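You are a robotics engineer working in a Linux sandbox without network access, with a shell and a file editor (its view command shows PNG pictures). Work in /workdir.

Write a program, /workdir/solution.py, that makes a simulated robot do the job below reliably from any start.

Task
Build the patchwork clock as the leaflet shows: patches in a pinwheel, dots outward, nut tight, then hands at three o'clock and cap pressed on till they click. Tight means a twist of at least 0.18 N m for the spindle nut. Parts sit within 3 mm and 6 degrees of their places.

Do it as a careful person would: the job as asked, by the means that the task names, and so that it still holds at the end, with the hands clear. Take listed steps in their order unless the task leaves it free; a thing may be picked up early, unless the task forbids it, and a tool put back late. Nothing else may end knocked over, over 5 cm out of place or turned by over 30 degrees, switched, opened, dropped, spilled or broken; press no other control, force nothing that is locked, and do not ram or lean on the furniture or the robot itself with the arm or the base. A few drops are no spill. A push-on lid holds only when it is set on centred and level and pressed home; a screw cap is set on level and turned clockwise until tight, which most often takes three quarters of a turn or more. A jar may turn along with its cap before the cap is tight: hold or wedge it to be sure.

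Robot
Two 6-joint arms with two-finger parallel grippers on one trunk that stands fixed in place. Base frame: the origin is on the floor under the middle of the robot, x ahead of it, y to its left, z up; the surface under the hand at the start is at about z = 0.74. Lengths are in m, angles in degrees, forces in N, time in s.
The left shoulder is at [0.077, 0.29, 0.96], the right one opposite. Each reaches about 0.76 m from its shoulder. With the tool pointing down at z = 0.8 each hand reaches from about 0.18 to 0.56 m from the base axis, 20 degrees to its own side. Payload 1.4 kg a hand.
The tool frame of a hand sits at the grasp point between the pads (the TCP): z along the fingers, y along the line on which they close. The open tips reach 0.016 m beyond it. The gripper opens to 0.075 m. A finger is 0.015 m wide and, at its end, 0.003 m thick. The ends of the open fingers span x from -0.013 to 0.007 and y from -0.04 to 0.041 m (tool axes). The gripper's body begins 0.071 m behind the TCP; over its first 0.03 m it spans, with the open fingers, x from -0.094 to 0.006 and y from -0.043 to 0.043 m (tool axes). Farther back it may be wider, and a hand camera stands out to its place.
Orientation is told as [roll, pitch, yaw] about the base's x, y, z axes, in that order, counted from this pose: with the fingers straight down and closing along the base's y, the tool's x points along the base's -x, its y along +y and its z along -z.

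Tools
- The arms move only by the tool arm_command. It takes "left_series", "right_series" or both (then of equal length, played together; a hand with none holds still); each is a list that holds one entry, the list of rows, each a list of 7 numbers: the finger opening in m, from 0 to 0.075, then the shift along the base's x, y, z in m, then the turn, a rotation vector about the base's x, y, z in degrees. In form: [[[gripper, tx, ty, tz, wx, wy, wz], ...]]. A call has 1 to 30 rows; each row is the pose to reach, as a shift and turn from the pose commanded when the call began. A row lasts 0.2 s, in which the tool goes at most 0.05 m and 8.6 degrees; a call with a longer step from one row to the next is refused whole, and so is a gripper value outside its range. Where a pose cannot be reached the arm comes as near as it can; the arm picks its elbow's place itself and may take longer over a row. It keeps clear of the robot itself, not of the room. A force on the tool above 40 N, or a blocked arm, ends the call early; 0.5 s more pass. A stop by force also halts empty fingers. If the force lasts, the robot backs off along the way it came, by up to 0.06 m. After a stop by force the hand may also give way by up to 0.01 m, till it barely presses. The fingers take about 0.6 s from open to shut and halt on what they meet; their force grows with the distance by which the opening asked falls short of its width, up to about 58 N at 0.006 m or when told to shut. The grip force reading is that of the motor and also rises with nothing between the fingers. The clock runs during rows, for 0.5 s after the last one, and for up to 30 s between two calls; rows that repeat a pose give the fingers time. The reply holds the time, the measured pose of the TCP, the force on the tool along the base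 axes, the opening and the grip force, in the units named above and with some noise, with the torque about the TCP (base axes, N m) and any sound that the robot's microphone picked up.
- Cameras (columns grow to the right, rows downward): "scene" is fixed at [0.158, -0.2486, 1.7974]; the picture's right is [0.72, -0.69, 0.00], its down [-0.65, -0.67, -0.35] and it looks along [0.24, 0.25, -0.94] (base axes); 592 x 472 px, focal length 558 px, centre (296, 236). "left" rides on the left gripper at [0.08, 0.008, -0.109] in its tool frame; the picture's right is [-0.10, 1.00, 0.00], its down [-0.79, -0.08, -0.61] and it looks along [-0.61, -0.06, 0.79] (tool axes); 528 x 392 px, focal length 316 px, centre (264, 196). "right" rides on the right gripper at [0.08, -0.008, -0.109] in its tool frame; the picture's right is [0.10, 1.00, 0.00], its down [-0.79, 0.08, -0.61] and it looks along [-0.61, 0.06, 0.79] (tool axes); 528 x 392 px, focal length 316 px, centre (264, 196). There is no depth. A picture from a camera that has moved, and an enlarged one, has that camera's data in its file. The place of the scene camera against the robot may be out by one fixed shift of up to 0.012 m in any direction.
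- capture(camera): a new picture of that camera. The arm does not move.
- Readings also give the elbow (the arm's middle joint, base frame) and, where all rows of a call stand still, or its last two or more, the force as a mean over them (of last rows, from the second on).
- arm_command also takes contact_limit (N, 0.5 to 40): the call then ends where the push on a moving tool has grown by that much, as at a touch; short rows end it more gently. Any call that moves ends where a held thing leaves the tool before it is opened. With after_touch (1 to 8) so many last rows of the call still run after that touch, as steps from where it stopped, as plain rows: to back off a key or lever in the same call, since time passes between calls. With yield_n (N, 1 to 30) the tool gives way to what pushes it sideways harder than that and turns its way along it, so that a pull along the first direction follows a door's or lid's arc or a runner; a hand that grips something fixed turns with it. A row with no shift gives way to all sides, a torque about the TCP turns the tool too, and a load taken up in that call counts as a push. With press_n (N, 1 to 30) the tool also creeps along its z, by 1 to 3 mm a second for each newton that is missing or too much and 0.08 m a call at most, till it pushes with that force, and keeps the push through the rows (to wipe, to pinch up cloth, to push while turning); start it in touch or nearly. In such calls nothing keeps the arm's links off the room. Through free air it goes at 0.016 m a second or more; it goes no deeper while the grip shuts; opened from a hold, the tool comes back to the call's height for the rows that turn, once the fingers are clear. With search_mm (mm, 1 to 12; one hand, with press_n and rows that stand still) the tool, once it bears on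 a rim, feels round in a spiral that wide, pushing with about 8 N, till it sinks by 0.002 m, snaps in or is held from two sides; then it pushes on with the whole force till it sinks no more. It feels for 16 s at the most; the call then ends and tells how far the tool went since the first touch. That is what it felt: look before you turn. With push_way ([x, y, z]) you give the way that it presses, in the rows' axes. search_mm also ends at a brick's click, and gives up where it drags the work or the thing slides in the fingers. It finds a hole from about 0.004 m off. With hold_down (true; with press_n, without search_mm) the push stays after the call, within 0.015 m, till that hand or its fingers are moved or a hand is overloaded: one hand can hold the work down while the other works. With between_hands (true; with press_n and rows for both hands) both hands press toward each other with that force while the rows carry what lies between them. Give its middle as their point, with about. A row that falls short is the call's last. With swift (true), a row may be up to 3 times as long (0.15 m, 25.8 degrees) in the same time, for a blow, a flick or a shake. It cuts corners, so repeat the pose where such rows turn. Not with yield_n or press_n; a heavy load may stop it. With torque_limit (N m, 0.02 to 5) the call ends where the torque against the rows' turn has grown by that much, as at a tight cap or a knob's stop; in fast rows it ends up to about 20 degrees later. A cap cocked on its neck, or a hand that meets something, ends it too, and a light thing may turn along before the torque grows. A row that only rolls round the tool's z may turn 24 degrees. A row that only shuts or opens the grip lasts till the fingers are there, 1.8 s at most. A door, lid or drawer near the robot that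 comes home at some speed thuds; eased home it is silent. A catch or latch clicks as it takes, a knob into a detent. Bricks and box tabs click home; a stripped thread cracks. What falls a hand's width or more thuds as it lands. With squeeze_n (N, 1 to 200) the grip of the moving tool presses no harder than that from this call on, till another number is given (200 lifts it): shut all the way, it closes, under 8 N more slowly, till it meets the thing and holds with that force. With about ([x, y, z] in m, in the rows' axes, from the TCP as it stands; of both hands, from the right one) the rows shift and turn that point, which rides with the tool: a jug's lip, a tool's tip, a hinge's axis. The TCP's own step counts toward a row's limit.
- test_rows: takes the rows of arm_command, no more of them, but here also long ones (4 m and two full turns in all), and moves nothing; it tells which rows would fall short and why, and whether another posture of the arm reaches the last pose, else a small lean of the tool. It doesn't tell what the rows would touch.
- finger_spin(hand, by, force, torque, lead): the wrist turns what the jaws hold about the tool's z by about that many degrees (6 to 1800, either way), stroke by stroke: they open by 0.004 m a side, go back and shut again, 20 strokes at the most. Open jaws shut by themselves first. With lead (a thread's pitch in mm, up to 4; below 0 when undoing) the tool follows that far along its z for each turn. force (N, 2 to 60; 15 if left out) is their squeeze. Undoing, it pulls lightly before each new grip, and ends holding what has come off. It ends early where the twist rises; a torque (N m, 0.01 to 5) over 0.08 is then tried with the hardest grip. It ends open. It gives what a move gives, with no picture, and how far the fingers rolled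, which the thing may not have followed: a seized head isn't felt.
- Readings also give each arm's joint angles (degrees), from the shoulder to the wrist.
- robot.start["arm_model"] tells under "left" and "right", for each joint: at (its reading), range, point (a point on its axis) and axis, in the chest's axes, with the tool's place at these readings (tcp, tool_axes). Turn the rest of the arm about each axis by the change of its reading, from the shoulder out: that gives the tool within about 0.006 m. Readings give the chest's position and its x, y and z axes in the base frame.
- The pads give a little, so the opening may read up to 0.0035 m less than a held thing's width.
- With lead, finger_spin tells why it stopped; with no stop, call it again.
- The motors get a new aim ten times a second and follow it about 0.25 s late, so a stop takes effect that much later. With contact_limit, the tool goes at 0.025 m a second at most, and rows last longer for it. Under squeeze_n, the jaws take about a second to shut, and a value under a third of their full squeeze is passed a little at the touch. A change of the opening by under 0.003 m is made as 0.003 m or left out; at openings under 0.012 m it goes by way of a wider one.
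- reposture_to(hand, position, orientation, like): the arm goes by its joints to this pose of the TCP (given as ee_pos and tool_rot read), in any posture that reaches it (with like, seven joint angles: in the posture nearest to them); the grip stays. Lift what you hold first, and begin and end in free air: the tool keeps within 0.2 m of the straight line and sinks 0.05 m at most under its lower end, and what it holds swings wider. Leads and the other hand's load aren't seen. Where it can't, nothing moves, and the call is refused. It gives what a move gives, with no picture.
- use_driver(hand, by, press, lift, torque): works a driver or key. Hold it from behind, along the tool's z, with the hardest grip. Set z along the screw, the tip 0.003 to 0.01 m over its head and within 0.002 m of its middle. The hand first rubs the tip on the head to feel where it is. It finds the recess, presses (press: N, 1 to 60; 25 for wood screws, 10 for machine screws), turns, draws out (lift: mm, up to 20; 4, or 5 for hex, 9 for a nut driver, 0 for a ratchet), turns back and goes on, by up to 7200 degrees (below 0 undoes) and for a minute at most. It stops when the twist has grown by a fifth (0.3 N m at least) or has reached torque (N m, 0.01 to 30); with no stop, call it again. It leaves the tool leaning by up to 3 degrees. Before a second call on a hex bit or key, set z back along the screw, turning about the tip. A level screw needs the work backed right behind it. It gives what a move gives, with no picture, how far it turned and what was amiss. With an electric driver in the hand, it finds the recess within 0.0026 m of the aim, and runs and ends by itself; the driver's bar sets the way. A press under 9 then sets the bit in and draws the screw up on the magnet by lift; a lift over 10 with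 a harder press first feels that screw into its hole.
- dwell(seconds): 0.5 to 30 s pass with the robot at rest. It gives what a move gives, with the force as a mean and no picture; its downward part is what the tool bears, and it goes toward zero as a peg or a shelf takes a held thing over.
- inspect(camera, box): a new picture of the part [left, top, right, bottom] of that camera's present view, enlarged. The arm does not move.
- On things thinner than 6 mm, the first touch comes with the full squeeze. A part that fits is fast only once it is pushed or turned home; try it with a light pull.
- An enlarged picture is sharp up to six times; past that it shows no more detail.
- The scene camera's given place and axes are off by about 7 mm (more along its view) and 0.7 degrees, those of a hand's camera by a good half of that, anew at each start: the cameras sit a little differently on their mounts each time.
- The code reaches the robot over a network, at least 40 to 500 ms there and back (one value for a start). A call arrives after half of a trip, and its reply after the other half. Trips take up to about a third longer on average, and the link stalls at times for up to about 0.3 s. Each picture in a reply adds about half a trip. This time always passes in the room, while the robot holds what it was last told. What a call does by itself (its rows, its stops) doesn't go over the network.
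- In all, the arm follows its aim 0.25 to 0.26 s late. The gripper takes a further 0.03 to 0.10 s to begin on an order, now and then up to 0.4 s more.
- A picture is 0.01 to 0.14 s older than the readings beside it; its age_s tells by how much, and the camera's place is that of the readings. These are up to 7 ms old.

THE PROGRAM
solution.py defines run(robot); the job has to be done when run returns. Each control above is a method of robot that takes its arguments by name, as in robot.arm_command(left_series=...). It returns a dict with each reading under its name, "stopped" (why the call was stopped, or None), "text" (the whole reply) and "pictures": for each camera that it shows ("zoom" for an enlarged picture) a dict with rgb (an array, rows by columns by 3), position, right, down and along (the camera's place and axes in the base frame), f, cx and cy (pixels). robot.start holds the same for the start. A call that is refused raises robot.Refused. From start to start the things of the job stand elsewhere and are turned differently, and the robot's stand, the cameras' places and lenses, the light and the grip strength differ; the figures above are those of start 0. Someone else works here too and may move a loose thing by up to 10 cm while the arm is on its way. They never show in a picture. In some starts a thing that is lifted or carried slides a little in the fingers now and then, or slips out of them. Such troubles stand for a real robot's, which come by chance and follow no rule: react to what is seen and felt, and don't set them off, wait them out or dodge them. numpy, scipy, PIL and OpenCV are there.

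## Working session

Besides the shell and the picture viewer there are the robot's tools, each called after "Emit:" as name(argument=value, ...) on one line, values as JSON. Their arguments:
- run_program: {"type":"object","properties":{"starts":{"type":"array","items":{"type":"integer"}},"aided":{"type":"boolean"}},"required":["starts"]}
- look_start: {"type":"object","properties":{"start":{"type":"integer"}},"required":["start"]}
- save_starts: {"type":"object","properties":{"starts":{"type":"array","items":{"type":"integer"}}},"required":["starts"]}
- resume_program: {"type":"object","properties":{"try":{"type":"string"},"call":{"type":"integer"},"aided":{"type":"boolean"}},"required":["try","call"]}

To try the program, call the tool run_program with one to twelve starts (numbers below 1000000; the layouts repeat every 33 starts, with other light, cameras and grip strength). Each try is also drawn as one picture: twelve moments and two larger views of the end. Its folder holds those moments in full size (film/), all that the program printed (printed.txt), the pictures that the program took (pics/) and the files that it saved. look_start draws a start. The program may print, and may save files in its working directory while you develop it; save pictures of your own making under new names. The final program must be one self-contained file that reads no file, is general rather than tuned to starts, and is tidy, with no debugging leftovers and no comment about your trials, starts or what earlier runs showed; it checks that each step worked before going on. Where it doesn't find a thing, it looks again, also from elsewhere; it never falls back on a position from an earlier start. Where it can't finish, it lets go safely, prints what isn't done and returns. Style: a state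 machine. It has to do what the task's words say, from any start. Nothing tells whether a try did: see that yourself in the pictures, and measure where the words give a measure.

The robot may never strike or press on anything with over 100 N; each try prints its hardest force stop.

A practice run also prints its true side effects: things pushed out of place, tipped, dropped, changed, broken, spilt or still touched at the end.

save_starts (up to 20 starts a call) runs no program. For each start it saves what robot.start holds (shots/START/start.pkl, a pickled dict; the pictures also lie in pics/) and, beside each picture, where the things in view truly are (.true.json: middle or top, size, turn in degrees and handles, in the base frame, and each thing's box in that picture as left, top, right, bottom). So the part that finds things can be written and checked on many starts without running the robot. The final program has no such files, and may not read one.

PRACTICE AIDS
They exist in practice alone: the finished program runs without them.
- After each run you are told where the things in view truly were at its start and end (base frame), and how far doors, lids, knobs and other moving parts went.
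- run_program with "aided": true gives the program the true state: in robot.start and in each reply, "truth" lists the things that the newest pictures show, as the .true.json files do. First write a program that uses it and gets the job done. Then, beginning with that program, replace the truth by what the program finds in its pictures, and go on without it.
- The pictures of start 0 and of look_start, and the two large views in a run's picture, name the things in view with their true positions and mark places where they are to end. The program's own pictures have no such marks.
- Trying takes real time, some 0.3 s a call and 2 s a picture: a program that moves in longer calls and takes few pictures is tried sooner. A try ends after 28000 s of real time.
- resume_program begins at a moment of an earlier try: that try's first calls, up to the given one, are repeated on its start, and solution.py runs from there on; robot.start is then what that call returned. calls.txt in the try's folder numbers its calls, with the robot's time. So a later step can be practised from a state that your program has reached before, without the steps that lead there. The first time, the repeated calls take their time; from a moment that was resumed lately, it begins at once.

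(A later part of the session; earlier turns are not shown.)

```bash
cd /workdir && cat src/e_world.py
```

```text
from d_arm import *  #DEV


# ---------------------------------------------------------------- the parts and the bench

FASTENED = ("nut", "hand", "cap")
PASSED = 1.6  # how far below a ledge a part must be seen to count as past it
PLAY = {"patch": np.array([0.5, 0.5, 0.15, 0.3, 0.3, 1.2]), "nut": np.array([0.2, 0.2, 0.4, 3, 3, 90])}


class Part:
    """A part, where it is (None while that is unknown) and how it is gripped and seated."""

    def __init__(self, kind, name, shape, seats, tips, hole=0.0, symmetry=360):
        self.kind, self.name, self.shape = kind, name, shape
        self.seats = seats          # poses in the clock's frame, any of which will do
        self.tips = tips            # height of the fingertips over its origin
        self.symmetry = symmetry    # the turn after which it looks the same; 0 if it is round
        self.on_spindle = hole > 0
        # The heights over its seat at which it can catch on the way down, each with the play it has there.
        self.ledges = [(top - seats[0][2, 3], hole - radius) for top, radius in SPINDLE_STEPS
                       if 0 < hole - radius < (5 if top == SPINDLE_TOP else 2.5)] or [(6.0, 0.4)]
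        self.body = shape.pieces[-1].corners
        self.hub = self.body.mean(0)
        self.foot = shape.corners[:, 2].min()
        self.T = self.seat = self.last_seen = None
        self.fastened, self.attempts, self.relays, self.failed_grasps = False, 0, 0, []

    def above(self, seat, height=None):
        """A pose on the way down to a seat; without a height, one that is clear of the spindle."""
        if height is None:
            height = SPINDLE_TOP + 16 - seat[2, 3] - self.foot
        return shifted(seat, height * Z + unit(seat[:3, 3] * (1, 1, 0)) * np.clip(height / 2 - 5, 0, 8))

    def next_ledge(self, height):
        return next((ledge for ledge in self.ledges if ledge[0] < height + PASSED), self.ledges[-1])

    def sits(self, T, seat, eye):
        """Whether a pose that is seen from a point, both in the clock's frame, is that of a seat."""
        error, sight = step_between(seat, self.turned_like(T, seat)), unit(T[:3, 3] - eye)
        error[:3] -= sight * np.clip(error[:3] @ sight, -3, 3)
        tilt = 12 if self.on_spindle else 3
        return (np.abs(error) < (1.8, 1.8, 1.2, tilt, tilt, 4.5)).all()

    def across(self, way):
        """The direction in the part's frame that fingers which close roughly one way come to lie along."""
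        if self.kind in FASTENED and abs(way[2]) < 0.8:
            return unit(way * (1, 1, 0))
        return np.sign(way) * (np.abs(way) == np.abs(way).max())

    def lose(self):
        if self.T is not None:
            self.last_seen = self.T[:3, 3]
        self.T = self.seat = None

    def resting_rotations(self, tumbled):
        if tumbled:
            leans = [rx(90), rx(180)]
            if self.symmetry == 360:
                leans += [rx(-90), rx(135), rx(-135), ry(90), ry(-90), ry(18), ry(-18), rx(18), rx(-18)]
        elif self.kind == "hand":
            leans = [rx(a) for a in (0, 40, -40, 90, -90, 180)] + [ry(20), ry(-25)]
        else:
            leans = [rx(a) for a in ((0, 43, -43) if self.kind == "strip" else (0,))]
        return [rz(yaw) @ lean for lean in leans for yaw in range(0, 360 if tumbled else self.symmetry or 1, 10)]

    def turned_like(self, T, other):
        """Of the poses that look the same as T, the one nearest to another."""
        yaw = yaw_of(inv(T) @ other)
        return T @ pose(rz(yaw - wrap(yaw, self.symmetry) if self.symmetry else yaw))

    def upright(self, T):
        """The square and the nut are alike on both faces; a round part is taken to lean along its x."""
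        if self.kind in ("square", "nut") and T[2, 2] < 0:
            T = T @ pose(rx(180), 2 * self.shape.middle)
        return T if self.symmetry else T @ pose(rz(math.atan2(T[2, 1], T[2, 0]) / DEG))


def parts_in_order():
    def seats(x, y, z, yaws):
        return [pose(rz(yaw), rz(yaw) @ (x, y, z)) for yaw in yaws]

    quarters, all_round = range(0, 360, 90), range(0, 360, 15)
    return [
        Part("square", "centre square", square_shape(), seats(0, 0, 0, quarters), 6, 5.65, 90),
        *[Part("strip", f"strip {i + 1}", strip_shape(), seats(PITCH, 0, 0, quarters), 1.5) for i in range(4)],
        *[Part("patch", f"{colour} patch", patch_shape(colour), seats(PITCH, PITCH, 0, [-90 * i]), 9.5)
          for i, colour in enumerate(("red", "teal", "yellow", "blue"))],
        Part("nut", "nut", nut_shape(), seats(0, 0, 18, all_round), 2, 5.44, 0),
        Part("hand", "hour hand", hand_shape(8.95, 3.88, 32.3, 6.37, 45.85), seats(0, 0, 29, [-90]), 1.5, 3.84),
        Part("hand", "minute hand", hand_shape(7.95, 2.85, 48, 3.9, 67.8), seats(0, 0, 39, [0]), 1.5, 2.86),
        Part("cap", "cap", cap_shape(), seats(0, 0, 49, all_round), 1.5, 1.85, 0),
    ]


class Slab:
    """A level board or bar on which parts lie."""

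    def __init__(self, T, half):
        self.T, self.half = T, np.array(half, float)
        across = [np.linspace(-half, half, int(half / 2) + 1) for half in self.half]
        self.skin = apply(T, at_height(np.array(list(itertools.product(*across))), 0))

    def level(self, points, margin):
        inside = (np.abs(apply(inv(self.T), points)[:, :2]) < self.half + margin).all(1)
        return np.where(inside, self.T[2, 3], TABLE)


class Bench:
    """What is known of the things on the table."""

    CELLS = np.mgrid[150:750:2.0, -550:600:2.0, TABLE + 6:TABLE + 7].T[0].swapaxes(0, 1)
    TAB = at_height(np.array(list(itertools.product((97, 101), (-10, -7, 7, 10)))), -7)

    def __init__(self):
        self.parts, self.clock_shape = parts_in_order(), clock_shape()
        self.clock, self.clock_lost, self.tab_votes = None, True, np.zeros(4)
        self.slabs, self.board_edges = [], np.zeros((2, *self.CELLS.shape[:2]), np.float32)

    def bodies(self, but, clock=None):
        """The shapes and poses of the known things but one; the clock may be supposed to be at another pose."""
        clock = self.clock if clock is None else clock
        things = [(part.shape, part.T if part.seat is None else clock @ part.seat) for part in self.parts]
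        return [(shape, T) for shape, T in things + [(self.clock_shape, clock)] if T is not None and shape is not but]

    def hulls(self, but, near, clock=None):
        return [hull for shape, T in self.bodies(but, clock) if norm(T[:3, 3] - near) < 150 for hull in shape.hulls(T)]

    def obstacles(self, but=None):
        return np.vstack([apply(T, shape.skin) for shape, T in self.bodies(but)] + [slab.skin for slab in self.slabs])

    def level(self, points, margin=0.0):
        return np.max([np.full(len(points), TABLE)] + [slab.level(points, margin) for slab in self.slabs], axis=0)

    def over_clock(self, point, margin=0.0):
        return np.abs(apply(inv(self.clock), point)[:2]).max() < 82 + margin

    def near_leaflet(self, points):
        """The leaflet leans back behind the parts board."""
        return (points[:, 0] > self.slabs[1].T[0, 3] + 200 + 0.25 * (points[:, 2] - TABLE)).any()

    def free_seats(self, part):
        taken = [other.seat for other in self.parts if other.seat is not None and other.kind == part.kind == "strip"]
        return [seat for seat in part.seats if all(norm(seat[:3, 3] - T[:3, 3]) > 10 for T in taken)]

    def seat_near(self, part):
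        """The free seat in which a part may be sitting already, if any."""
        T = inv(self.clock) @ part.T
        if part.fastened or part.kind not in FASTENED:
            return next((seat for seat in self.free_seats(part) if norm((seat - T)[:3, 3]) < 8), None)
        return None

    def threaded(self, part, T):
        """Whether the spindle goes through the part at a pose."""
        x, y, z = apply(inv(self.clock), T[:3, 3])
        return part.on_spindle and math.hypot(x, y) < 7 and z < SPINDLE_TOP - 1

    # The clock

    def clock_fit(self, view, clock, slack):
        """Fits the clock near a pose; the patches and the nut that sit on it count within their play."""
        T, seated = inv(view.camera) @ clock, [part for part in self.parts if part.seat is not None]
        things = [(self.clock_shape, np.eye(4), np.zeros(6))]
        things += [(part.shape, part.seat, PLAY[part.kind]) for part in seated if part.kind in PLAY]
        views = [view.behind(self.hulls(shape, clock[:3, 3], clock)) for shape, _, _ in things]
        for reach in (slack, 2)[:len(things)]:
            fits = [Fit(seen, shape, T @ seat, reach, (reach, 2)) for seen, (shape, seat, _) in zip(views, things)]
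            shown = [(fit, play) for fit, (_, _, play) in zip(fits, things) if fit.share_seen > 0.05]
            T = fused(T, [(fit, play) for fit, play in shown if fit.score > 0.5])
        show("clock", *fits)  #DEV
        fits[0].T, fits[0].score = T, np.median([fit.score for fit, _ in shown] or 0)
        return fits[0]

    def adopt_clock(self, fits):
        fit = max((fit for fit in fits if fit.score > 0.55), key=by_score, default=None)
        if fit:
            self.clock, self.clock_lost = levelled(fit.in_room), False
        return fit

    def track_clock(self, view, slack=5.0):
        """Looks for the clock near where it is thought to be."""
        return self.adopt_clock([self.clock_fit(view, self.clock, slack)])

    def find_clock(self, view):
        """Looks for the clock anywhere in a view; it is taken to have turned as little as can be."""
        yaw = 0 if self.clock is None else yaw_of(self.clock)
        return self.adopt_clock(self.clock_fit(view, T @ pose(rz(90 * round(wrap(yaw - yaw_of(T)) / 90))), 4)
                                for T in clock_guesses(view))

    def note_tab(self, fit):
        for quarter in range(4):
            points = apply(fit.in_room @ pose(rz(90 * quarter)), self.TAB)
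            self.tab_votes[quarter] += (fit.view.shows(points) * (fit.view.colour_at("red", points) - 0.4)).mean()

    # The boards

    def note_boards(self, view):
        cells = self.CELLS.reshape(-1, 3)
        image = sample(view.image, view.project(apply(inv(view.camera), self.CELLS))) + 10
        rays = unit(apply(inv(view.camera), cells))
        clock = self.clock_shape.pieces[-1].moved(inv(view.camera) @ self.clock)
        seen = (view.shows(cells) & np.isinf(clock.entry(rays, 3))).reshape(image.shape[:2])
        seen = cv2.erode(seen.astype(np.uint8), np.ones((5, 5), np.uint8))
        self.board_edges += edge_field(np.log(image[..., 0]) - 0.7 * np.log(image[..., 2]), seen, 0.02), seen

    def map_boards(self):
        """The patch board lies left of the clock; the parts board, with a bar along its near side, right of it."""
        field = cv2.GaussianBlur(self.board_edges[0] / (self.board_edges[1] + 0.5), (0, 0), 0.8)
        middles, self.slabs = self.CELLS[80:-80, 80:-80], []
        for half, side in ((100, 1), (115, -1)):
            found = []
            for yaw in range(-20, 21):
                outline = rectangle(half, half) @ rz(yaw)[:2, :2].T / 2 + 80
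                drawn = cv2.fillConvexPoly(np.zeros((161, 161), np.float32),
                                           np.rint(outline[:, ::-1] * 8).astype(np.int32), 1, shift=3)
                match = cv2.matchTemplate(field, drawn, cv2.TM_CCORR)
                match *= (middles[..., 1] - self.clock[1, 3]) * side > 80
                found.append((match.max(), yaw, tuple(middles.reshape(-1, 3)[match.argmax()])))
            _, yaw, middle = max(found)
            self.slabs.append(Slab(pose(rz(yaw), middle), (half, half)))
            note("board", max(found)[0], yaw, np.array(middle))  #DEV
        self.slabs.append(Slab(self.slabs[1].T @ pose(p=(-95, 0, 7)), (11, 101)))

    # The loose parts

    def scan(self, arm, wanted=None):
        """Checks the things that an arm's camera shows, and looks there for the missing ones."""
        view = arm.look()
        eye = view.camera[:3, 3]
        if view.shows(apply(self.clock, RIM_DOTS)).sum() >= 4 and angle(eye - self.clock[:3, 3], Z) < 62:
            if not self.track_clock(view):
                self.find_clock(view)
        for part in self.parts:
            if part.T is not None and view.shows(apply(part.T, part.shape.corners)).all():
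                behind = view.behind(self.hulls(part.shape, part.T[:3, 3]))
                fit = followed(behind, part.shape, part.T, 12)
                if fit.score < 0.4 and fit.share_seen > 0.8 and angle(eye - part.T[:3, 3], Z) < 65:
                    note("lost", part.name, fit.score)  #DEV
                    part.lose()
        for colour in dict.fromkeys(part.shape.colour for part in self.missing()):
            tumbled = wanted is not None and wanted.shape.colour == colour
            area = np.prod(np.ptp(self.missing(colour)[0].shape.corners, axis=0)[:2])
            places = spots(view, colour, TABLE + 14, 0.07 * area, 2.5 * area)
            for place in [place for place in places if on_bench(place) and not self.explained(view, place, colour)][:6]:
                raised = eye + (place - eye) * (CLOCK_FLOOR + 22 - eye[2]) / (place[2] - eye[2])
                for spot in [raised] * int(self.over_clock(raised, 10)) + [place]:
                    if self.missing(colour) and not self.explained(view, spot, colour):
                        self.identify(arm, spot, self.missing(colour), tumbled)
        show("scan", view=view)  #DEV
        return view

    def close_look(self, arm, part, T, slack, spread=(4, 4)):
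        """Fits a part near a pose in an enlarged picture."""
        view = arm.zoom(apply(T, part.shape.corners), 6 + slack).behind(self.hulls(part.shape, T[:3, 3]))
        fit = followed(view, part.shape, T, slack, spread)
        if fit.score < 0.55 or slack > 2:
            fit = polished(fit)
        show(part.name, fit)  #DEV
        return fit

    def recheck_round(self, arm, part, sighted):
        """Maps a part and its neighbours anew; the shift that they have in common is the arm's own error."""
        seen = {part: sighted}
        for other in self.parts:
            if other is not part and other.T is not None:
                T = shifted(other.T, (sighted - part.T)[:3, 3])
                corners = apply(T, other.shape.corners)
                if norm(corners - sighted[:3, 3], axis=1).min() < 60 and arm.shows(corners).mean() > 0.7:
                    fit = self.close_look(arm, other, T, 5)
                    if fit.score > 0.55:
                        seen[other] = other.turned_like(fit.in_room, T)
                    elif fit.score < 0.3 and fit.share_seen > 0.7:
                        note("lost near", other.name, fit.score)  #DEV
                        other.lose()
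        drift = np.median([(T - each.T)[:3, 3] for each, T in seen.items()], axis=0)
        for each, T in seen.items():
            each.T = self.rested(each, shifted(T, -drift))

    def missing(self, colour=None):
        return [part for part in self.parts if part.T is part.seat is None and colour in (None, part.shape.colour)]

    def explained(self, view, place, colour):
        """Whether a spot of colour belongs to a thing that is known already."""
        hulls = [Hull(apply(T, shape.corners)) for shape, T in self.bodies(self.clock_shape)
                 if shape.colour == colour or not self.over_clock(T[:3, 3])]
        hulls += self.clock_shape.hulls(self.clock)[:1]
        into_camera = inv(view.camera)
        ray = unit(apply(into_camera, place))[None]
        return np.isfinite(first_hit([hull.moved(into_camera) for hull in hulls], ray, 2))[0]

    def identify(self, arm, place, candidates, tumbled):
        """Takes a close look at a place and records the candidate that lies there, if any."""
        view = arm.zoom(place[None], 0.75 * max(part.shape.span for part in candidates) + 6)
        found = []
        for part in {part.shape.span: part for part in reversed(candidates)}.values():
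            behind = view.behind(self.hulls(part.shape, place))
            for lean in {False, tumbled}:
                starts = guesses(view, part.shape, place, part.resting_rotations(lean))
                fits = [Fit(behind, part.shape, T, 3) for T in starts[:8 if lean or part.kind == "hand" else 3]]
                fit = max(fits, key=by_score)
                if fit.score > 0.3:
                    fit = polished(fit)
                    height = apply(fit.in_room, part.shape.corners)[:, 2].min() - TABLE
                    highest = 75 if self.over_clock(fit.in_room[:3, 3], 10) else 22
                    note("identify", part.name, lean, fit.score, fit.share_seen, height, fit.in_room[:3, 3], tilt_of(fit.in_room))  #DEV
                    if fit.share_seen > 0.7 and -14 < height < highest:
                        found.append((fit.score - 0.05 * lean, fit, part))
        score, fit, part = max(found, key=lambda entry: entry[0], default=(0, None, None))
        show("identify " + candidates[0].name, *[fit] if fit else [], view=view)  #DEV
        if score > 0.5:
            part.T = self.rested(part, part.upright(fit.in_room))

    def rested(self, part, T):
        """A seen pose, moved up or down until the part rests on what is under it."""
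        if tilt_of(T) < (10 if part.kind == "cap" else 4):
            T = pose(turn_onto(T[:3, 2], Z) @ T[:3, :3], T[:3, 3])
        if not self.slabs or self.over_clock(T[:3, 3], 10):
            return T
        points = apply(T, part.shape.skin)
        rises = [(self.level(points, margin) - points[:, 2]).max() for margin in (-5, 5)]
        return shifted(T, Z * np.clip(np.clip(0, *rises), -7, 14))
```

```bash
cd /workdir && cat src/b_shapes.py
```

```text
from a_geometry import *  #DEV


# ---------------------------------------------------------------- what the things look like

OUTLINE, CREASE, LIGHT_INSIDE, DARK_INSIDE = range(4)
BODY, LIGHT, OTHER = 1, 2, 3
TABLE = 740.0
CLOCK_FLOOR = TABLE + 30
PITCH = 40.5
SPINDLE_TOP = 55.0
THREAD_LEAD = 1.5
SPINDLE_STEPS = [(SPINDLE_TOP, 1.6), (49.0, 2.6), (39.0, 3.6), (28.5, 5.0)]  # top and radius of each step
RIM_DOTS = np.array([rz(90 * quarter) @ (76, 43.88 * side, 4.45) for quarter in range(4) for side in (-1, 1)])


class Shape:
    """A rigid thing: convex pieces, marks on its faces and points along its edges."""

    def __init__(self, colour, spacing=2.0, roughness=0.05):
        self.colour = self.edge_colour = colour
        self.spacing, self.roughness = spacing, roughness
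        self.pieces, self.labels, self.marks, self.drums = [], [], [], []
        self.edges = np.zeros((0, 16))
        self.solids = self.pieces

    @cached_property
    def corners(self):
        return np.vstack([piece.corners for piece in self.pieces])

    @cached_property
    def middle(self):
        return (self.corners.min(0) + self.corners.max(0)) / 2

    @cached_property
    def span(self):
        return norm(np.ptp(self.corners, axis=0))

    @cached_property
    def skin(self):
        """Points spread over the surface."""
        points = []
        for piece in self.solids:
            low, high = piece.corners.reshape(2, -1, 3)
            for ring in np.linspace(low, high, int(norm(high[0] - low[0]) / 7) + 2):
                for a, b in zip(ring, np.roll(ring, -1, 0)):
                    points += list(np.linspace(a, b, int(norm(b - a) / 4) + 2)[1:])
        return np.array(points)

    def hulls(self, T):
        return [piece.moved(T) for piece in self.solids]

    def _add(self, points, tangent, normal_a, normal_b, rounding, kind, weight):
        vectors = np.broadcast_arrays(points, tangent, normal_a, normal_b)
        numbers = np.tile([rounding, kind, weight, len(self.pieces) - 1], (len(points), 1))
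        self.edges = np.vstack([self.edges, np.hstack([*vectors, numbers])])

    def line(self, a, b, *rest):
        count = max(1, int(norm(b - a) / self.spacing))
        share = (np.arange(count)[:, None] + 1) / (count + 1)
        self._add(a + (b - a) * share, unit(b - a), *rest)

    def bulk(self, outline, bottom, top, label=OTHER):
        self.pieces.append(Hull.prism(outline, bottom, top))
        self.labels.append(label)
        return self

    def block(self, outline, bottom, top, rounding, foot_weight=1.0):
        """An upright convex prism with rounded edges; the outline runs anticlockwise."""
        self.bulk(outline, bottom, top, BODY)
        corners = at_height(outline, 0)
        out = np.cross(unit(np.roll(corners, -1, 0) - corners), Z)
        before = np.roll(out, 1, 0)
        corners -= rounding * (out + before) / (1 + (out * before).sum(1))[:, None]
        low, high = Z * (bottom + rounding), Z * (top - rounding)
        for a, b, side, last in zip(corners, np.roll(corners, -1, 0), out, before):
            self.line(a + high, b + high, side, Z, rounding, OUTLINE, 1)
            self.line(a + low, b + low, side, -Z, rounding, OUTLINE, foot_weight)
            if top - bottom > 2 * self.spacing:
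                self.line(a + low, a + high, side, last, rounding, OUTLINE, foot_weight)
        return self

    def rim(self, radius, z, slope_a, slope_b):
        """A circular edge between two faces whose normals rise by the two slopes."""
        out = at_height(circle(1, int(2 * math.pi * radius / self.spacing)), 0)
        a, b = (out * math.cos(s * DEG) + Z * math.sin(s * DEG) for s in (slope_a, slope_b))
        self._add(out * radius + Z * z, np.cross(Z, out), a, b, 0, OUTLINE, 1)
        return self

    def drum(self, radius, bottom, top, *rims):
        """An upright cylinder whose edges are given by rims."""
        self.bulk(circle(radius), bottom, top, BODY)
        self.drums.append((radius, bottom + 0.7, top - 0.7, len(self.pieces) - 1))
        for rim in rims:
            self.rim(*rim)
        return self

    def ring(self, radius, top):
        """A cylinder with chamfered edges."""
        return self.drum(radius, 0, top, (radius - 0.7, 0, -45, -90), (radius, 0.7, 0, -45),
                         (radius, top - 0.7, 0, 45), (radius - 0.7, top, 45, 90))

    def bore(self, radius, top, weight):
        """A hole whose wall has the colour of the faces."""
        outline = circle(radius, 24)[::-1]
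        return self.mark(outline, top, CREASE, weight).mark(outline, 0, CREASE, weight, -1)

    def mark(self, outline, z, kind, weight=1.0, facing=1):
        """A print or an opening on a level face; the outline runs anticlockwise."""
        corners = at_height(outline, z)
        for a, b in zip(corners, np.roll(corners, -1, 0)):
            self.line(a, b, np.cross(unit(b - a), Z), Z * facing, 0, kind, weight)
        self.marks.append((corners, Z * facing, LIGHT if kind == LIGHT_INSIDE else OTHER))
        return self

    def visible_edges(self, T):
        """Points, tangents, outward directions, kinds, weights and glossiness, for a camera at the origin."""
        eye = inv(T)[:3, 3]
        point, tangent, a, b = (self.edges[:, i:i + 3] for i in range(0, 12, 3))
        rounding, kind, weight, owner = self.edges[:, 12:].T
        sight = unit(eye - point)
        front_a, front_b = (a * sight).sum(1), (b * sight).sum(1)
        solid = kind == OUTLINE
        crease = solid & (np.minimum(front_a, front_b) > 0.15)
        keep = np.where(solid, crease | (front_a * front_b < 0), front_b > 0.15)
        across = unit(np.cross(tangent, sight))
        across *= np.sign((across * (a + b)).sum(1))[:, None]
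        point = point + np.where(crease[:, None], unit(a + b), across) * rounding[:, None]
        glossy = (kind <= CREASE) & (front_b > 0) & (b[:, 2] != 0)
        rows = [np.c_[point, tangent, np.where((solid & ~crease)[:, None], across, a), np.where(crease, CREASE, kind),
                      np.where(crease, 0.4, 1) * weight, owner, glossy][keep]]
        for radius, bottom, top, piece in self.drums:
            if norm(eye[:2]) > 1.5 * radius:
                for side in (-1, 1):
                    out = rz(side * math.acos(radius / norm(eye[:2])) / DEG) @ unit(eye * (1, 1, 0))
                    rows.append([[*(out * radius + Z * z), *Z, *out, OUTLINE, 1, piece, 0]
                                 for z in np.linspace(bottom, top, 7)[1:-1]])
        rows = np.vstack(rows)
        point = apply(T, rows[:, :3])
        keep = rows[:, 10] > 0
        if len(self.pieces) > 1:
            rays, distance = unit(point), norm(point, axis=1)
            for i, piece in enumerate(self.pieces):
                hit = np.where(rows[:, 11] == i, np.inf, piece.moved(T).entry(rays, 0.2))
                keep &= hit > distance
                if self.labels[i] == BODY:
                    keep &= np.isinf(hit) | (rows[:, 9] != OUTLINE)
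        rows, R = rows[keep], T[:3, :3]
        return point[keep], rows[:, 3:6] @ R.T, rows[:, 6:9] @ R.T, rows[:, 9], rows[:, 10], rows[:, 12]


def patch_shape(colour):
    """The cream half lies on the side of +y and -x."""
    shape = Shape(colour, 2.5).bulk(rectangle(14.5, 14.5), -6, 0).block(rectangle(28, 28), 0, 18, 1.1)
    return shape.mark(rectangle(27, 27)[:3], 18.25, LIGHT_INSIDE)


def strip_shape():
    """The dot lies toward +x."""
    shape = Shape("brown").bulk(rectangle(14.5, 5.5), -6, 0).block(rectangle(28, 11.3), 0, 8.1, 1.2)
    return shape.mark(circle(5.05, 20, 19), 8.5, LIGHT_INSIDE)


def square_shape():
    shape = Shape("green", 1.3).block(rectangle(11.3, 11.3), 0, 18, 0.8)
    return shape.mark(circle(5.65), 18, DARK_INSIDE, 0.6).mark(circle(5.65), 0, DARK_INSIDE, 0.6, -1)


def nut_shape():
    return Shape("brass", 1.0, 0.2).ring(12.6, 9).bore(5.44, 9, 1.5)


def cap_shape():
    shape = Shape("red", 0.7).drum(6.78, 7, 10.03, (6.78, 7, 0, 1), (6.78, 10.03, 0, 62))
    shape.edge_colour = "glossy red"
    return shape.ring(6.96, 7).mark(circle(1.9, 12), 0, DARK_INSIDE, 1, -1)


def hand_shape(radius, hole, widest, width, tip):
    """The blade leaves the foot of the hub toward +x."""
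    blade = [(radius - 2, 2.9), (radius - 2, -2.9), (widest, -width), (tip, 0), (widest, width)]
    return Shape("black", 1.0).block(np.array(blade), 0.16, 1.88, 0).ring(radius, 9).bore(hole, 9, 0.8)


def clock_shape():
    """The origin is at the spindle's foot, and x points to twelve o'clock."""
    shape = Shape("wood", 5.0).bulk(rectangle(12, 15, 94), -12, -6)
    shape.bulk(circle(5, 8), 0, 28.5).bulk(circle(3.2, 8), 28.5, SPINDLE_TOP)
    shape.solids = shape.pieces + [Hull.prism(rectangle(82, 82), -12, -0.6)]
    shape.block(rectangle(82.1, 82.1), -12, 4.5, 0.8, 0.3)
    for quarter in range(4):
        R = rz(90 * quarter)[:2, :2].T
        shape.solids.append(Hull.prism(rectangle(6, 82, 76) @ R, 0, 4.5))
        shape.mark(rectangle(15.25, 15.25, PITCH, PITCH) @ R, 0, DARK_INSIDE, 0.8)
        shape.mark(rectangle(15.25, 6.2, PITCH) @ R, 0, DARK_INSIDE, 0.8)
    shape.mark(rectangle(70, 70), 4.5, DARK_INSIDE, 0.3)
    for x, y, z in RIM_DOTS:
        shape.mark(circle(2.45, 10, x, y), z, DARK_INSIDE, 2)
    return shape


def fingers_shape(opening):
    """The outlines of the fingers that their own camera sees, in the tool's frame."""
    shape = Shape("black", 0.8)
    lines = [((6.5, 2.66, 14), (6.5, 7.41, -12.55), Y, 1), ((6.5, 7.41, -12.55), (6.5, 16.77, -35), Y, 0.5),
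             ((-7.38, 0, 14), (-37.73, 0, -30), -Y, 0.3), ((5.5, 0, 15.8), (5.5, 2.45, 15.8), X, 8)]
    for mirror, (a, b, out, weight) in itertools.product([(1, 1, 1), (1, -1, 1)], lines):
        shape.line((a + Y * opening / 2) * mirror, (b + Y * opening / 2) * mirror, out * mirror, X, 0,
                   DARK_INSIDE, weight)
    return shape


# Height along the tool's z, rear edge along its x and thickness, for sections through a finger.
FINGER_SECTIONS = [(15.8, -5, 2.7), (-12.5, -28, 7.8), (-30, -45, 15.5), (-42, -63, 23), (-48, -88, 36),
                   (-71, -90, 41)]
FINGER_FRONT = 6.5


def finger_hulls(side):
    rings = [[(x, side * y, z) for x in (rear, FINGER_FRONT) for y in (0, thick)]
             for z, rear, thick in FINGER_SECTIONS]
    return [Hull(a + b) for a, b in zip(rings, rings[1:])]


FINGERS = {side: finger_hulls(side) for side in (-1, 1)}
PALM = Hull.prism(rectangle(50, 48, -44), -90, -57)


def gripper_hulls(opening, T=np.eye(4)):
    return [PALM.moved(T)] + [hull.moved(T @ pose(p=Y * side * opening / 2))
                              for side in (-1, 1) for hull in FINGERS[side]]
```

```bash
cd /workdir && cat src/c_vision.py
```

```text
from b_shapes import *  #DEV


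# ---------------------------------------------------------------- seeing

# Range of hue, weights of log red, green and blue that give the strength, and its least value.
COLOURS = {
    "red": ((-25, 10), (1, -1, 0), 0.45),
    "glossy red": ((-25, 30), (1, -1, 0), 0.3),
    "brown": ((8, 31), (2, -2, 0), 0.5),
    "brass": ((22, 60), (0.4, 0.4, -0.8), 0.5),
    "yellow": ((38, 64), (0, 1, -1), 0.5),
    "green": ((95, 157), (-1, 1, 0), 0.25),
    "teal": ((158, 200), (-1, 1, 0), 0.35),
    "blue": ((205, 245), (-1, 0, 1), 0.45),
}
BLACKEST_OTHER = 0.62


def sample(image, pixels):
    pixels = pixels.astype(np.float32)
    return cv2.remap(image, pixels[..., 0], pixels[..., 1], cv2.INTER_LINEAR, borderMode=cv2.BORDER_REPLICATE)


class View:
    """A picture, the camera's pose in the room, and the bodies that hide things from it."""

    def __init__(self, picture, camera, gripper):
        self.rgb = np.ascontiguousarray(picture["rgb"], np.uint8)
        self.image = cv2.GaussianBlur(self.rgb.astype(np.float32), (0, 0), 0.8)
        self.f, self.centre = picture["f"], np.array([picture["cx"], picture["cy"]]) - 0.5
        self.size = np.array(self.rgb.shape[1::-1])
        self.camera, self.gripper, self.blockers = camera, gripper, gripper
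        self._strengths = {}

    def behind(self, hulls):
        """The same view, allowing for more bodies of the room that hide things."""
        view, into_camera = copy.copy(self), inv(self.camera)
        view.blockers = self.gripper + [hull.moved(into_camera) for hull in hulls]
        return view

    def project(self, points):
        return self.f * points[..., :2] / np.maximum(points[..., 2:], 1.0) + self.centre

    def rays(self, pixels):
        flat = (np.asarray(pixels, float) - self.centre) / self.f
        return unit(np.concatenate([flat, np.ones_like(flat[..., :1])], -1))

    def on_level(self, pixels, z):
        """Where the pixels' rays meet the level z of the room."""
        rays, eye = self.rays(pixels) @ self.camera[:3, :3].T, self.camera[:3, 3]
        return eye + rays * (z - eye[2]) / np.minimum(rays[..., 2:], -1e-3)

    def contains(self, pixels, margin=4):
        return ((pixels > margin) & (pixels < self.size - 1 - margin)).all(-1)

    def strength(self, colour):
        """How strongly each pixel shows a colour, and the least that a thing of that colour shows."""
        if colour not in self._strengths:
            if colour in COLOURS:
                (low, high), weights, least = COLOURS[colour]
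                hue = cv2.cvtColor(self.image, cv2.COLOR_RGB2HSV)[..., 0]
                gate = np.clip(((high - low) / 2 + 3 - np.abs(wrap(hue - (low + high) / 2))) / 3, 0, 1)
                value = gate * cv2.transform(cv2.log(self.image + 10), np.array([weights], np.float32))
            elif colour == "black":
                value, least = -cv2.log((cv2.max(self.image[..., 0], self.image[..., 1]) + 10) / 265), BLACKEST_OTHER
            else:
                value, least = cv2.log((self.image[..., 0] + 10) / 265), -1.6
            self._strengths[colour] = value, least
        return self._strengths[colour]

    def paint(self, canvas, corners, value, origin=(0, 0), scale=1.0):
        pixels = np.clip((self.project(corners) - origin) * scale, -2e4, 2e4)
        cv2.fillConvexPoly(canvas, cv2.convexHull(np.rint(pixels * 8).astype(np.int32)), value, shift=3)

    def hidden(self):
        if "hidden" not in self._strengths:
            mask = np.zeros(self.rgb.shape[:2], np.uint8)
            for hull in self.gripper:
                self.paint(mask, hull.corners, 1)
            self._strengths["hidden"] = cv2.dilate(mask, np.ones((int(self.f / 70) | 1,) * 2, np.uint8)) > 0
        return self._strengths["hidden"]

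    def shows(self, points):
        """Whether each point of the room is in the picture and not behind the gripper."""
        pixels = self.project(apply(inv(self.camera), points))
        column, row = np.clip(pixels, 0, self.size - 1).astype(int).T
        return self.contains(pixels) & ~self.hidden()[row, column]

    def colour_at(self, colour, points):
        strength, least = self.strength(colour)
        return sample(strength, self.project(apply(inv(self.camera), points))[None])[0] > least

    def draw(self, shape, T, origin, scale, size):
        """A small picture of the labels that the shape would show."""
        canvas, eye = np.zeros((size, size), np.uint8), inv(T)[:3, 3]
        order = range(len(shape.pieces))
        for i in order if eye[2] > 0 else reversed(order):
            self.paint(canvas, apply(T, shape.pieces[i].corners), shape.labels[i], origin, scale)
        for corners, normal, label in shape.marks:
            if label == LIGHT and (eye - corners[0]) @ normal > 0:
                self.paint(canvas, apply(T, corners), label, origin, scale)
        return canvas


class Edges:
    """The edges of a shape at a pose, each matched to the likeliest edge of the picture near it."""

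    def __init__(self, view, shape, T, reach):
        points, tangent, out, kind, weight, glossy = shape.visible_edges(T)
        pixels = view.project(points)
        rays, distance = unit(points), norm(points, axis=1)
        hit = first_hit(view.blockers, rays, 0.5)
        keep = view.contains(pixels) & (hit > distance)
        if shape.colour == "black":
            kind = np.where(np.isfinite(hit), CREASE, kind)
        self.share_seen = weight[keep].sum() / max(weight.sum(), 1e-9)
        self.points, self.pixels, self.kind, self.weight = points[keep], pixels[keep], kind[keep], weight[keep]
        along = unit(view.project(self.points + 0.1 * tangent[keep]) - self.pixels)
        self.normal = along[:, ::-1] * (1, -1)
        outward = view.project(self.points + 0.1 * out[keep]) - self.pixels
        self.normal *= np.where((self.normal * outward).sum(1) < 0, -1, 1)[:, None]
        self.offset, self.quality, self.coloured = np.zeros((3, len(self.points)))
        if len(self.points):
            self._match(view, shape.edge_colour, along, glossy[keep], reach)

    def _match(self, view, colour, along, glossy, reach):
        window = int(np.clip(reach / 2.5, 3, 8))
        steps = np.arange(-reach - window, reach + window + 1)
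        line = self.pixels[:, None] + steps[:, None] * self.normal[:, None]
        profile = sum(sample(view.image, line + k * along[:, None]) for k in (-1.2, 0, 1.2)) / 3
        slope = norm(np.gradient(profile, axis=1), axis=2)
        middle = np.arange(window, len(steps) - window)

        def sides(values):
            total = np.cumsum(np.pad(values, ((0, 0), (1, 0))), axis=1)
            return ((total[:, middle] - total[:, middle - window]) / window,
                    (total[:, middle + window + 1] - total[:, middle + 1]) / window)

        strength, least = view.strength(colour)
        inner, outer = sides(sample(strength, line))
        light_in, light_out = sides(np.log(profile.min(2) + 10))
        peak, kind = slope[:, middle], self.kind[:, None]
        own = np.clip((inner - least) / 0.15 + 1, 0, 1)
        own_beyond, step = outer > least - 0.1, 4 * peak / (norm(profile[:, middle], axis=2) + 15)
        contrast = np.select([kind == OUTLINE, kind == LIGHT_INSIDE, kind == DARK_INSIDE],
                             [own * (inner - outer), light_in - light_out, light_out - light_in],
                             own * own_beyond * step)
        sheen = glossy[:, None] * (1 - own) * np.clip((np.exp(light_in) - 90) / 30, 0, 1)
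        contrast = np.maximum(contrast, sheen * (own_beyond | (kind == OUTLINE)) * np.minimum(step, 0.1))
        quality = np.tanh(contrast / 0.25) * np.clip((peak - 1.0) / 3, 0, 1)
        quality *= (peak >= slope[:, middle - 1]) & (peak > slope[:, middle + 1])
        best = (quality * np.sqrt(peak) * np.exp(-(steps[middle] / reach) ** 2)).argmax(1)
        rows, at = np.arange(len(best)), middle[best]
        before, here, after = (slope[rows, at + k] for k in (-1, 0, 1))
        self.offset = steps[at] + np.clip((after - before) / np.maximum(4 * here - 2 * (before + after), 1e-6), -1, 1)
        self.quality, self.coloured = quality[rows, best], own[rows, best]

    def jacobian(self, view, origin):
        """Pixels of offset for each millimetre and degree of a step of the pose."""
        depth = self.points[:, 2:]
        shift = np.c_[self.normal, -(self.normal * self.points[:, :2] / depth).sum(1)] * view.f / depth
        return np.c_[shift, np.cross(self.points - origin, shift) * DEG]

    def score(self, tolerance):
        weight = self.weight * np.where(self.kind == CREASE, 0.4, 1)
        found = weight * np.minimum(self.quality / 0.25, 1) * np.exp(-(self.offset / tolerance) ** 2 / 2)
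        pale = found @ ((self.kind <= CREASE) & (self.coloured < 0.3))
        sure = found.sum() - pale
        return (sure + min(0.8 * pale, 2 * sure)) / (weight.sum() + 2)


class Fit:
    """The pose of a shape in a camera's frame, refined on the edges of the picture."""

    def __init__(self, view, shape, T, slack, spread=(30, 30)):
        """Searches up to slack millimetres from T; spread is how far it is likely to be shifted and turned."""
        self.view, self.shape, self.start = view, shape, T
        scale = view.f / max(T[2, 3], 30)
        stiffness = np.diag(np.repeat(spread, 3) ** -2.0)
        reach, self.noise = min(slack * scale, 45), 0.35 + shape.roughness * scale
        last = max(3, int(3 * self.noise))
        reaches = []
        while reach > last:
            reaches.append(int(reach))
            reach *= 0.7
        for reach in reaches + [last] * 3:
            edges = Edges(view, shape, T, reach)
            J, pull, step = edges.jacobian(view, T[:3, 3]), step_between(T, self.start), np.zeros(6)
            for width in np.geomspace(reach * 0.6, max(reach / 6, self.noise), 4):
                weight = edges.weight * edges.quality / (1 + ((edges.offset - J @ step) / width / 1.5) ** 2) ** 2
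                weighted = J.T * weight / (2 * width) ** 2
                self.information = weighted @ J
                step = np.linalg.solve(self.information + stiffness, weighted @ edges.offset + stiffness @ pull)
            T = stepped(T, step / max(1, norm(step[3:]) / 10))
        self.T, self.edges = T, Edges(view, shape, T, last)
        self.score, self.share_seen = self.edges.score(1.5 * self.noise), self.edges.share_seen

    @property
    def in_room(self):
        return self.view.camera @ self.T


def spots(view, colour, level, smallest, largest):
    """The places, at a level of the room, of the sharply bounded spots of a colour and a size in mm2."""
    strength, least = view.strength(colour)
    sharpness = cv2.morphologyEx(strength, cv2.MORPH_GRADIENT, np.ones((3, 3), np.uint8)) * ~view.hidden()
    found = []
    for threshold in least + np.arange(0, 1.5 if colour == "black" else 0.75, 0.12):
        mask = ((strength > threshold) & ~view.hidden()).astype(np.uint8)
        for contour in cv2.findContours(mask, cv2.RETR_LIST, cv2.CHAIN_APPROX_NONE)[0]:
            area, rim = -cv2.contourArea(contour, True), contour[:, 0]
            if area > 12:
                place = view.on_level(rim.mean(0), level)
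                if smallest < area * (apply(inv(view.camera), place)[2] / view.f) ** 2 < largest:
                    found.append((np.percentile(sharpness[rim[:, 1], rim[:, 0]], [20, 50]).mean(), place))
    kept = []
    for clearness, place in sorted(found, key=lambda entry: -entry[0]):
        if clearness > 0.12 and all(norm(place - other) > 18 for other in kept):
            kept.append(place)
    return kept


def edge_field(strength, seen, faint):
    """A field whose sum over a region tells how well sharp edges enclose it."""
    slope_y, slope_x = np.gradient(cv2.GaussianBlur(strength, (0, 0), 1))
    steepness = np.hypot(slope_x, slope_y)
    gain = seen * steepness / (steepness ** 2 + faint ** 2)
    return -np.gradient(slope_x * gain, axis=1) - np.gradient(slope_y * gain, axis=0)


def guesses(view, shape, place, rotations):
    """For each rotation, the pose near a place of the room whose outline fits best; the likeliest first."""
    size, centre = 48, shape.middle
    place = apply(inv(view.camera), place)
    scale = size * place[2] / (view.f * 1.15 * shape.span)
    origin = view.project(place) - size / 2 / scale
    crop = np.c_[np.eye(2) * 3 * scale, 1 + 3 * (size / 2 - origin * scale)]
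    strength, least = view.strength(shape.colour)
    strength = cv2.warpAffine(strength, crop, (6 * size, 6 * size), borderMode=cv2.BORDER_REPLICATE)
    seen = cv2.warpAffine((~view.hidden()).astype(np.uint8), crop, (6 * size, 6 * size))
    field = edge_field(strength, seen * (cv2.dilate(strength, np.ones((7, 7))) > least), 0.04)
    field = cv2.GaussianBlur(cv2.resize(field, (2 * size, 2 * size), interpolation=cv2.INTER_AREA), (0, 0), 0.6)
    found = []
    for R in rotations:
        R = view.camera[:3, :3].T @ R
        T = pose(R, place - R @ centre)
        drawn = (view.draw(shape, T, origin - 1 / (3 * scale), 3 * scale, 3 * size) == BODY).astype(np.float32)
        drawn = cv2.resize(drawn, (size, size), interpolation=cv2.INTER_AREA)
        _, match, _, at = cv2.minMaxLoc(cv2.matchTemplate(field, drawn, cv2.TM_CCORR))
        shift = np.r_[(np.array(at) - size / 2) / scale * place[2] / view.f, 0]
        found.append((match / (np.hypot(*np.gradient(drawn)).sum() + 1) ** 0.6, shifted(T, shift)))
    return [T for _, T in sorted(found, key=lambda entry: -entry[0])]


def followed(view, shape, T, slack, spread=(6, 3)):
    """A fit near a pose in the room; the search is widened up to the slack if a narrow one fails."""
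    T = inv(view.camera) @ T
    fit = Fit(view, shape, T, min(slack, 5), spread)
    if slack > 5:
        for shift in at_height(circle(0.7 * slack, 8), 0):
            if fit.score < 0.55:
                fit = max(fit, Fit(view, shape, shifted(T, shift), 5, spread), key=by_score)
    return fit


def polished(fit):
    """The best of a fit and of new fits begun near it."""
    for slack, step in zip((6, 3, 3, 3, 3, 1.5), (np.zeros(3), 7 * X, -7 * X, 7 * Y, -7 * Y, np.zeros(3))):
        if fit.score < 0.85:
            fit = max(fit, Fit(fit.view, fit.shape, stepped(fit.T, np.r_[0, 0, 0, step]), slack), key=by_score)
    return fit


def fused(T, fits):
    """The pose near T of a carrier, from fits of things that ride on it, each with its play in the carrier's axes."""
    information, pull, axes = np.diag([0.01] * 3 + [0.2] * 3), np.zeros(6), np.kron(np.eye(2), T[:3, :3])
    for fit, play in fits:
        lever = np.eye(6)
        lever[:3, 3:] = np.cross(np.eye(3), fit.start[:3, 3] - T[:3, 3]).T * DEG
        depth = np.r_[unit(fit.T[:3, 3]), 0, 0, 0] * norm(play[:3])
        doubt = axes * play ** 2 @ axes.T + np.outer(depth, depth)
        weight = lever.T @ np.linalg.solve(np.eye(6) + fit.information @ doubt, fit.information)
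        information, pull = information + weight @ lever, pull + weight @ step_between(fit.start, fit.T)
    return stepped(T, np.linalg.solve(information, pull))


def by_score(fit):
    return fit.score


def dark_dots(view):
    """The pixels of small dark dots on a light ground."""
    grey = view.image[..., 0]
    ground = cv2.morphologyEx(grey, cv2.MORPH_CLOSE, np.ones((15, 15), np.uint8))
    mask = ((grey < 0.72 * ground) & (ground > 110) & ~view.hidden()).astype(np.uint8)
    _, _, boxes, middles = cv2.connectedComponentsWithStats(mask)
    width, height, area = boxes[:, 2:].T
    return middles[(area > 2) & (area > 0.45 * width * height) & (np.maximum(width, height) < 16)]


def clock_guesses(view):
    """Poses of the clock, but for a number of quarter turns, that suit the dots in a view."""
    pixels = dark_dots(view)
    places = view.on_level(pixels, CLOCK_FLOOR + RIM_DOTS[0, 2])
    pixels, seen = pixels[on_bench(places)], places[on_bench(places), :2] @ (1, 1j)
    model, found = RIM_DOTS[:, :2] @ (1, 1j), {}
    for (a, b), (i, j) in itertools.product(itertools.permutations(seen, 2), [(0, 1), (1, 2), (0, 2), (1, 3)]):
        factor = (b - a) / (model[j] - model[i])
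        if 0.85 < abs(factor) < 1.15:
            gaps = np.abs((a + (model - model[i]) * factor)[:, None] - seen)
            near = gaps.min(1) < 9
            if near.sum() >= 4:
                found[frozenset(gaps.argmin(1)[near])] = RIM_DOTS[near], pixels[gaps.argmin(1)[near]]
    for points, matched in sorted(found.values(), key=lambda entry: -len(entry[0]))[:4]:
        flat = (matched - view.centre) / view.f
        _, vectors, shifts, _ = cv2.solvePnPGeneric(points, flat, np.eye(3), None, flags=cv2.SOLVEPNP_IPPE)
        for vector, shift in zip(vectors, shifts):
            T = view.camera @ pose(turn(vector.ravel() / DEG), shift.ravel())
            if tilt_of(T) < 14 and abs(T[2, 3] - CLOCK_FLOOR) < 50:
                yield T


def on_bench(points):
    """Whether points lie over the part of the table that is in front of the leaflet."""
    return (points[..., 0] > 160) & (points[..., 0] < 720) & (np.abs(points[..., 1]) < 580)
```

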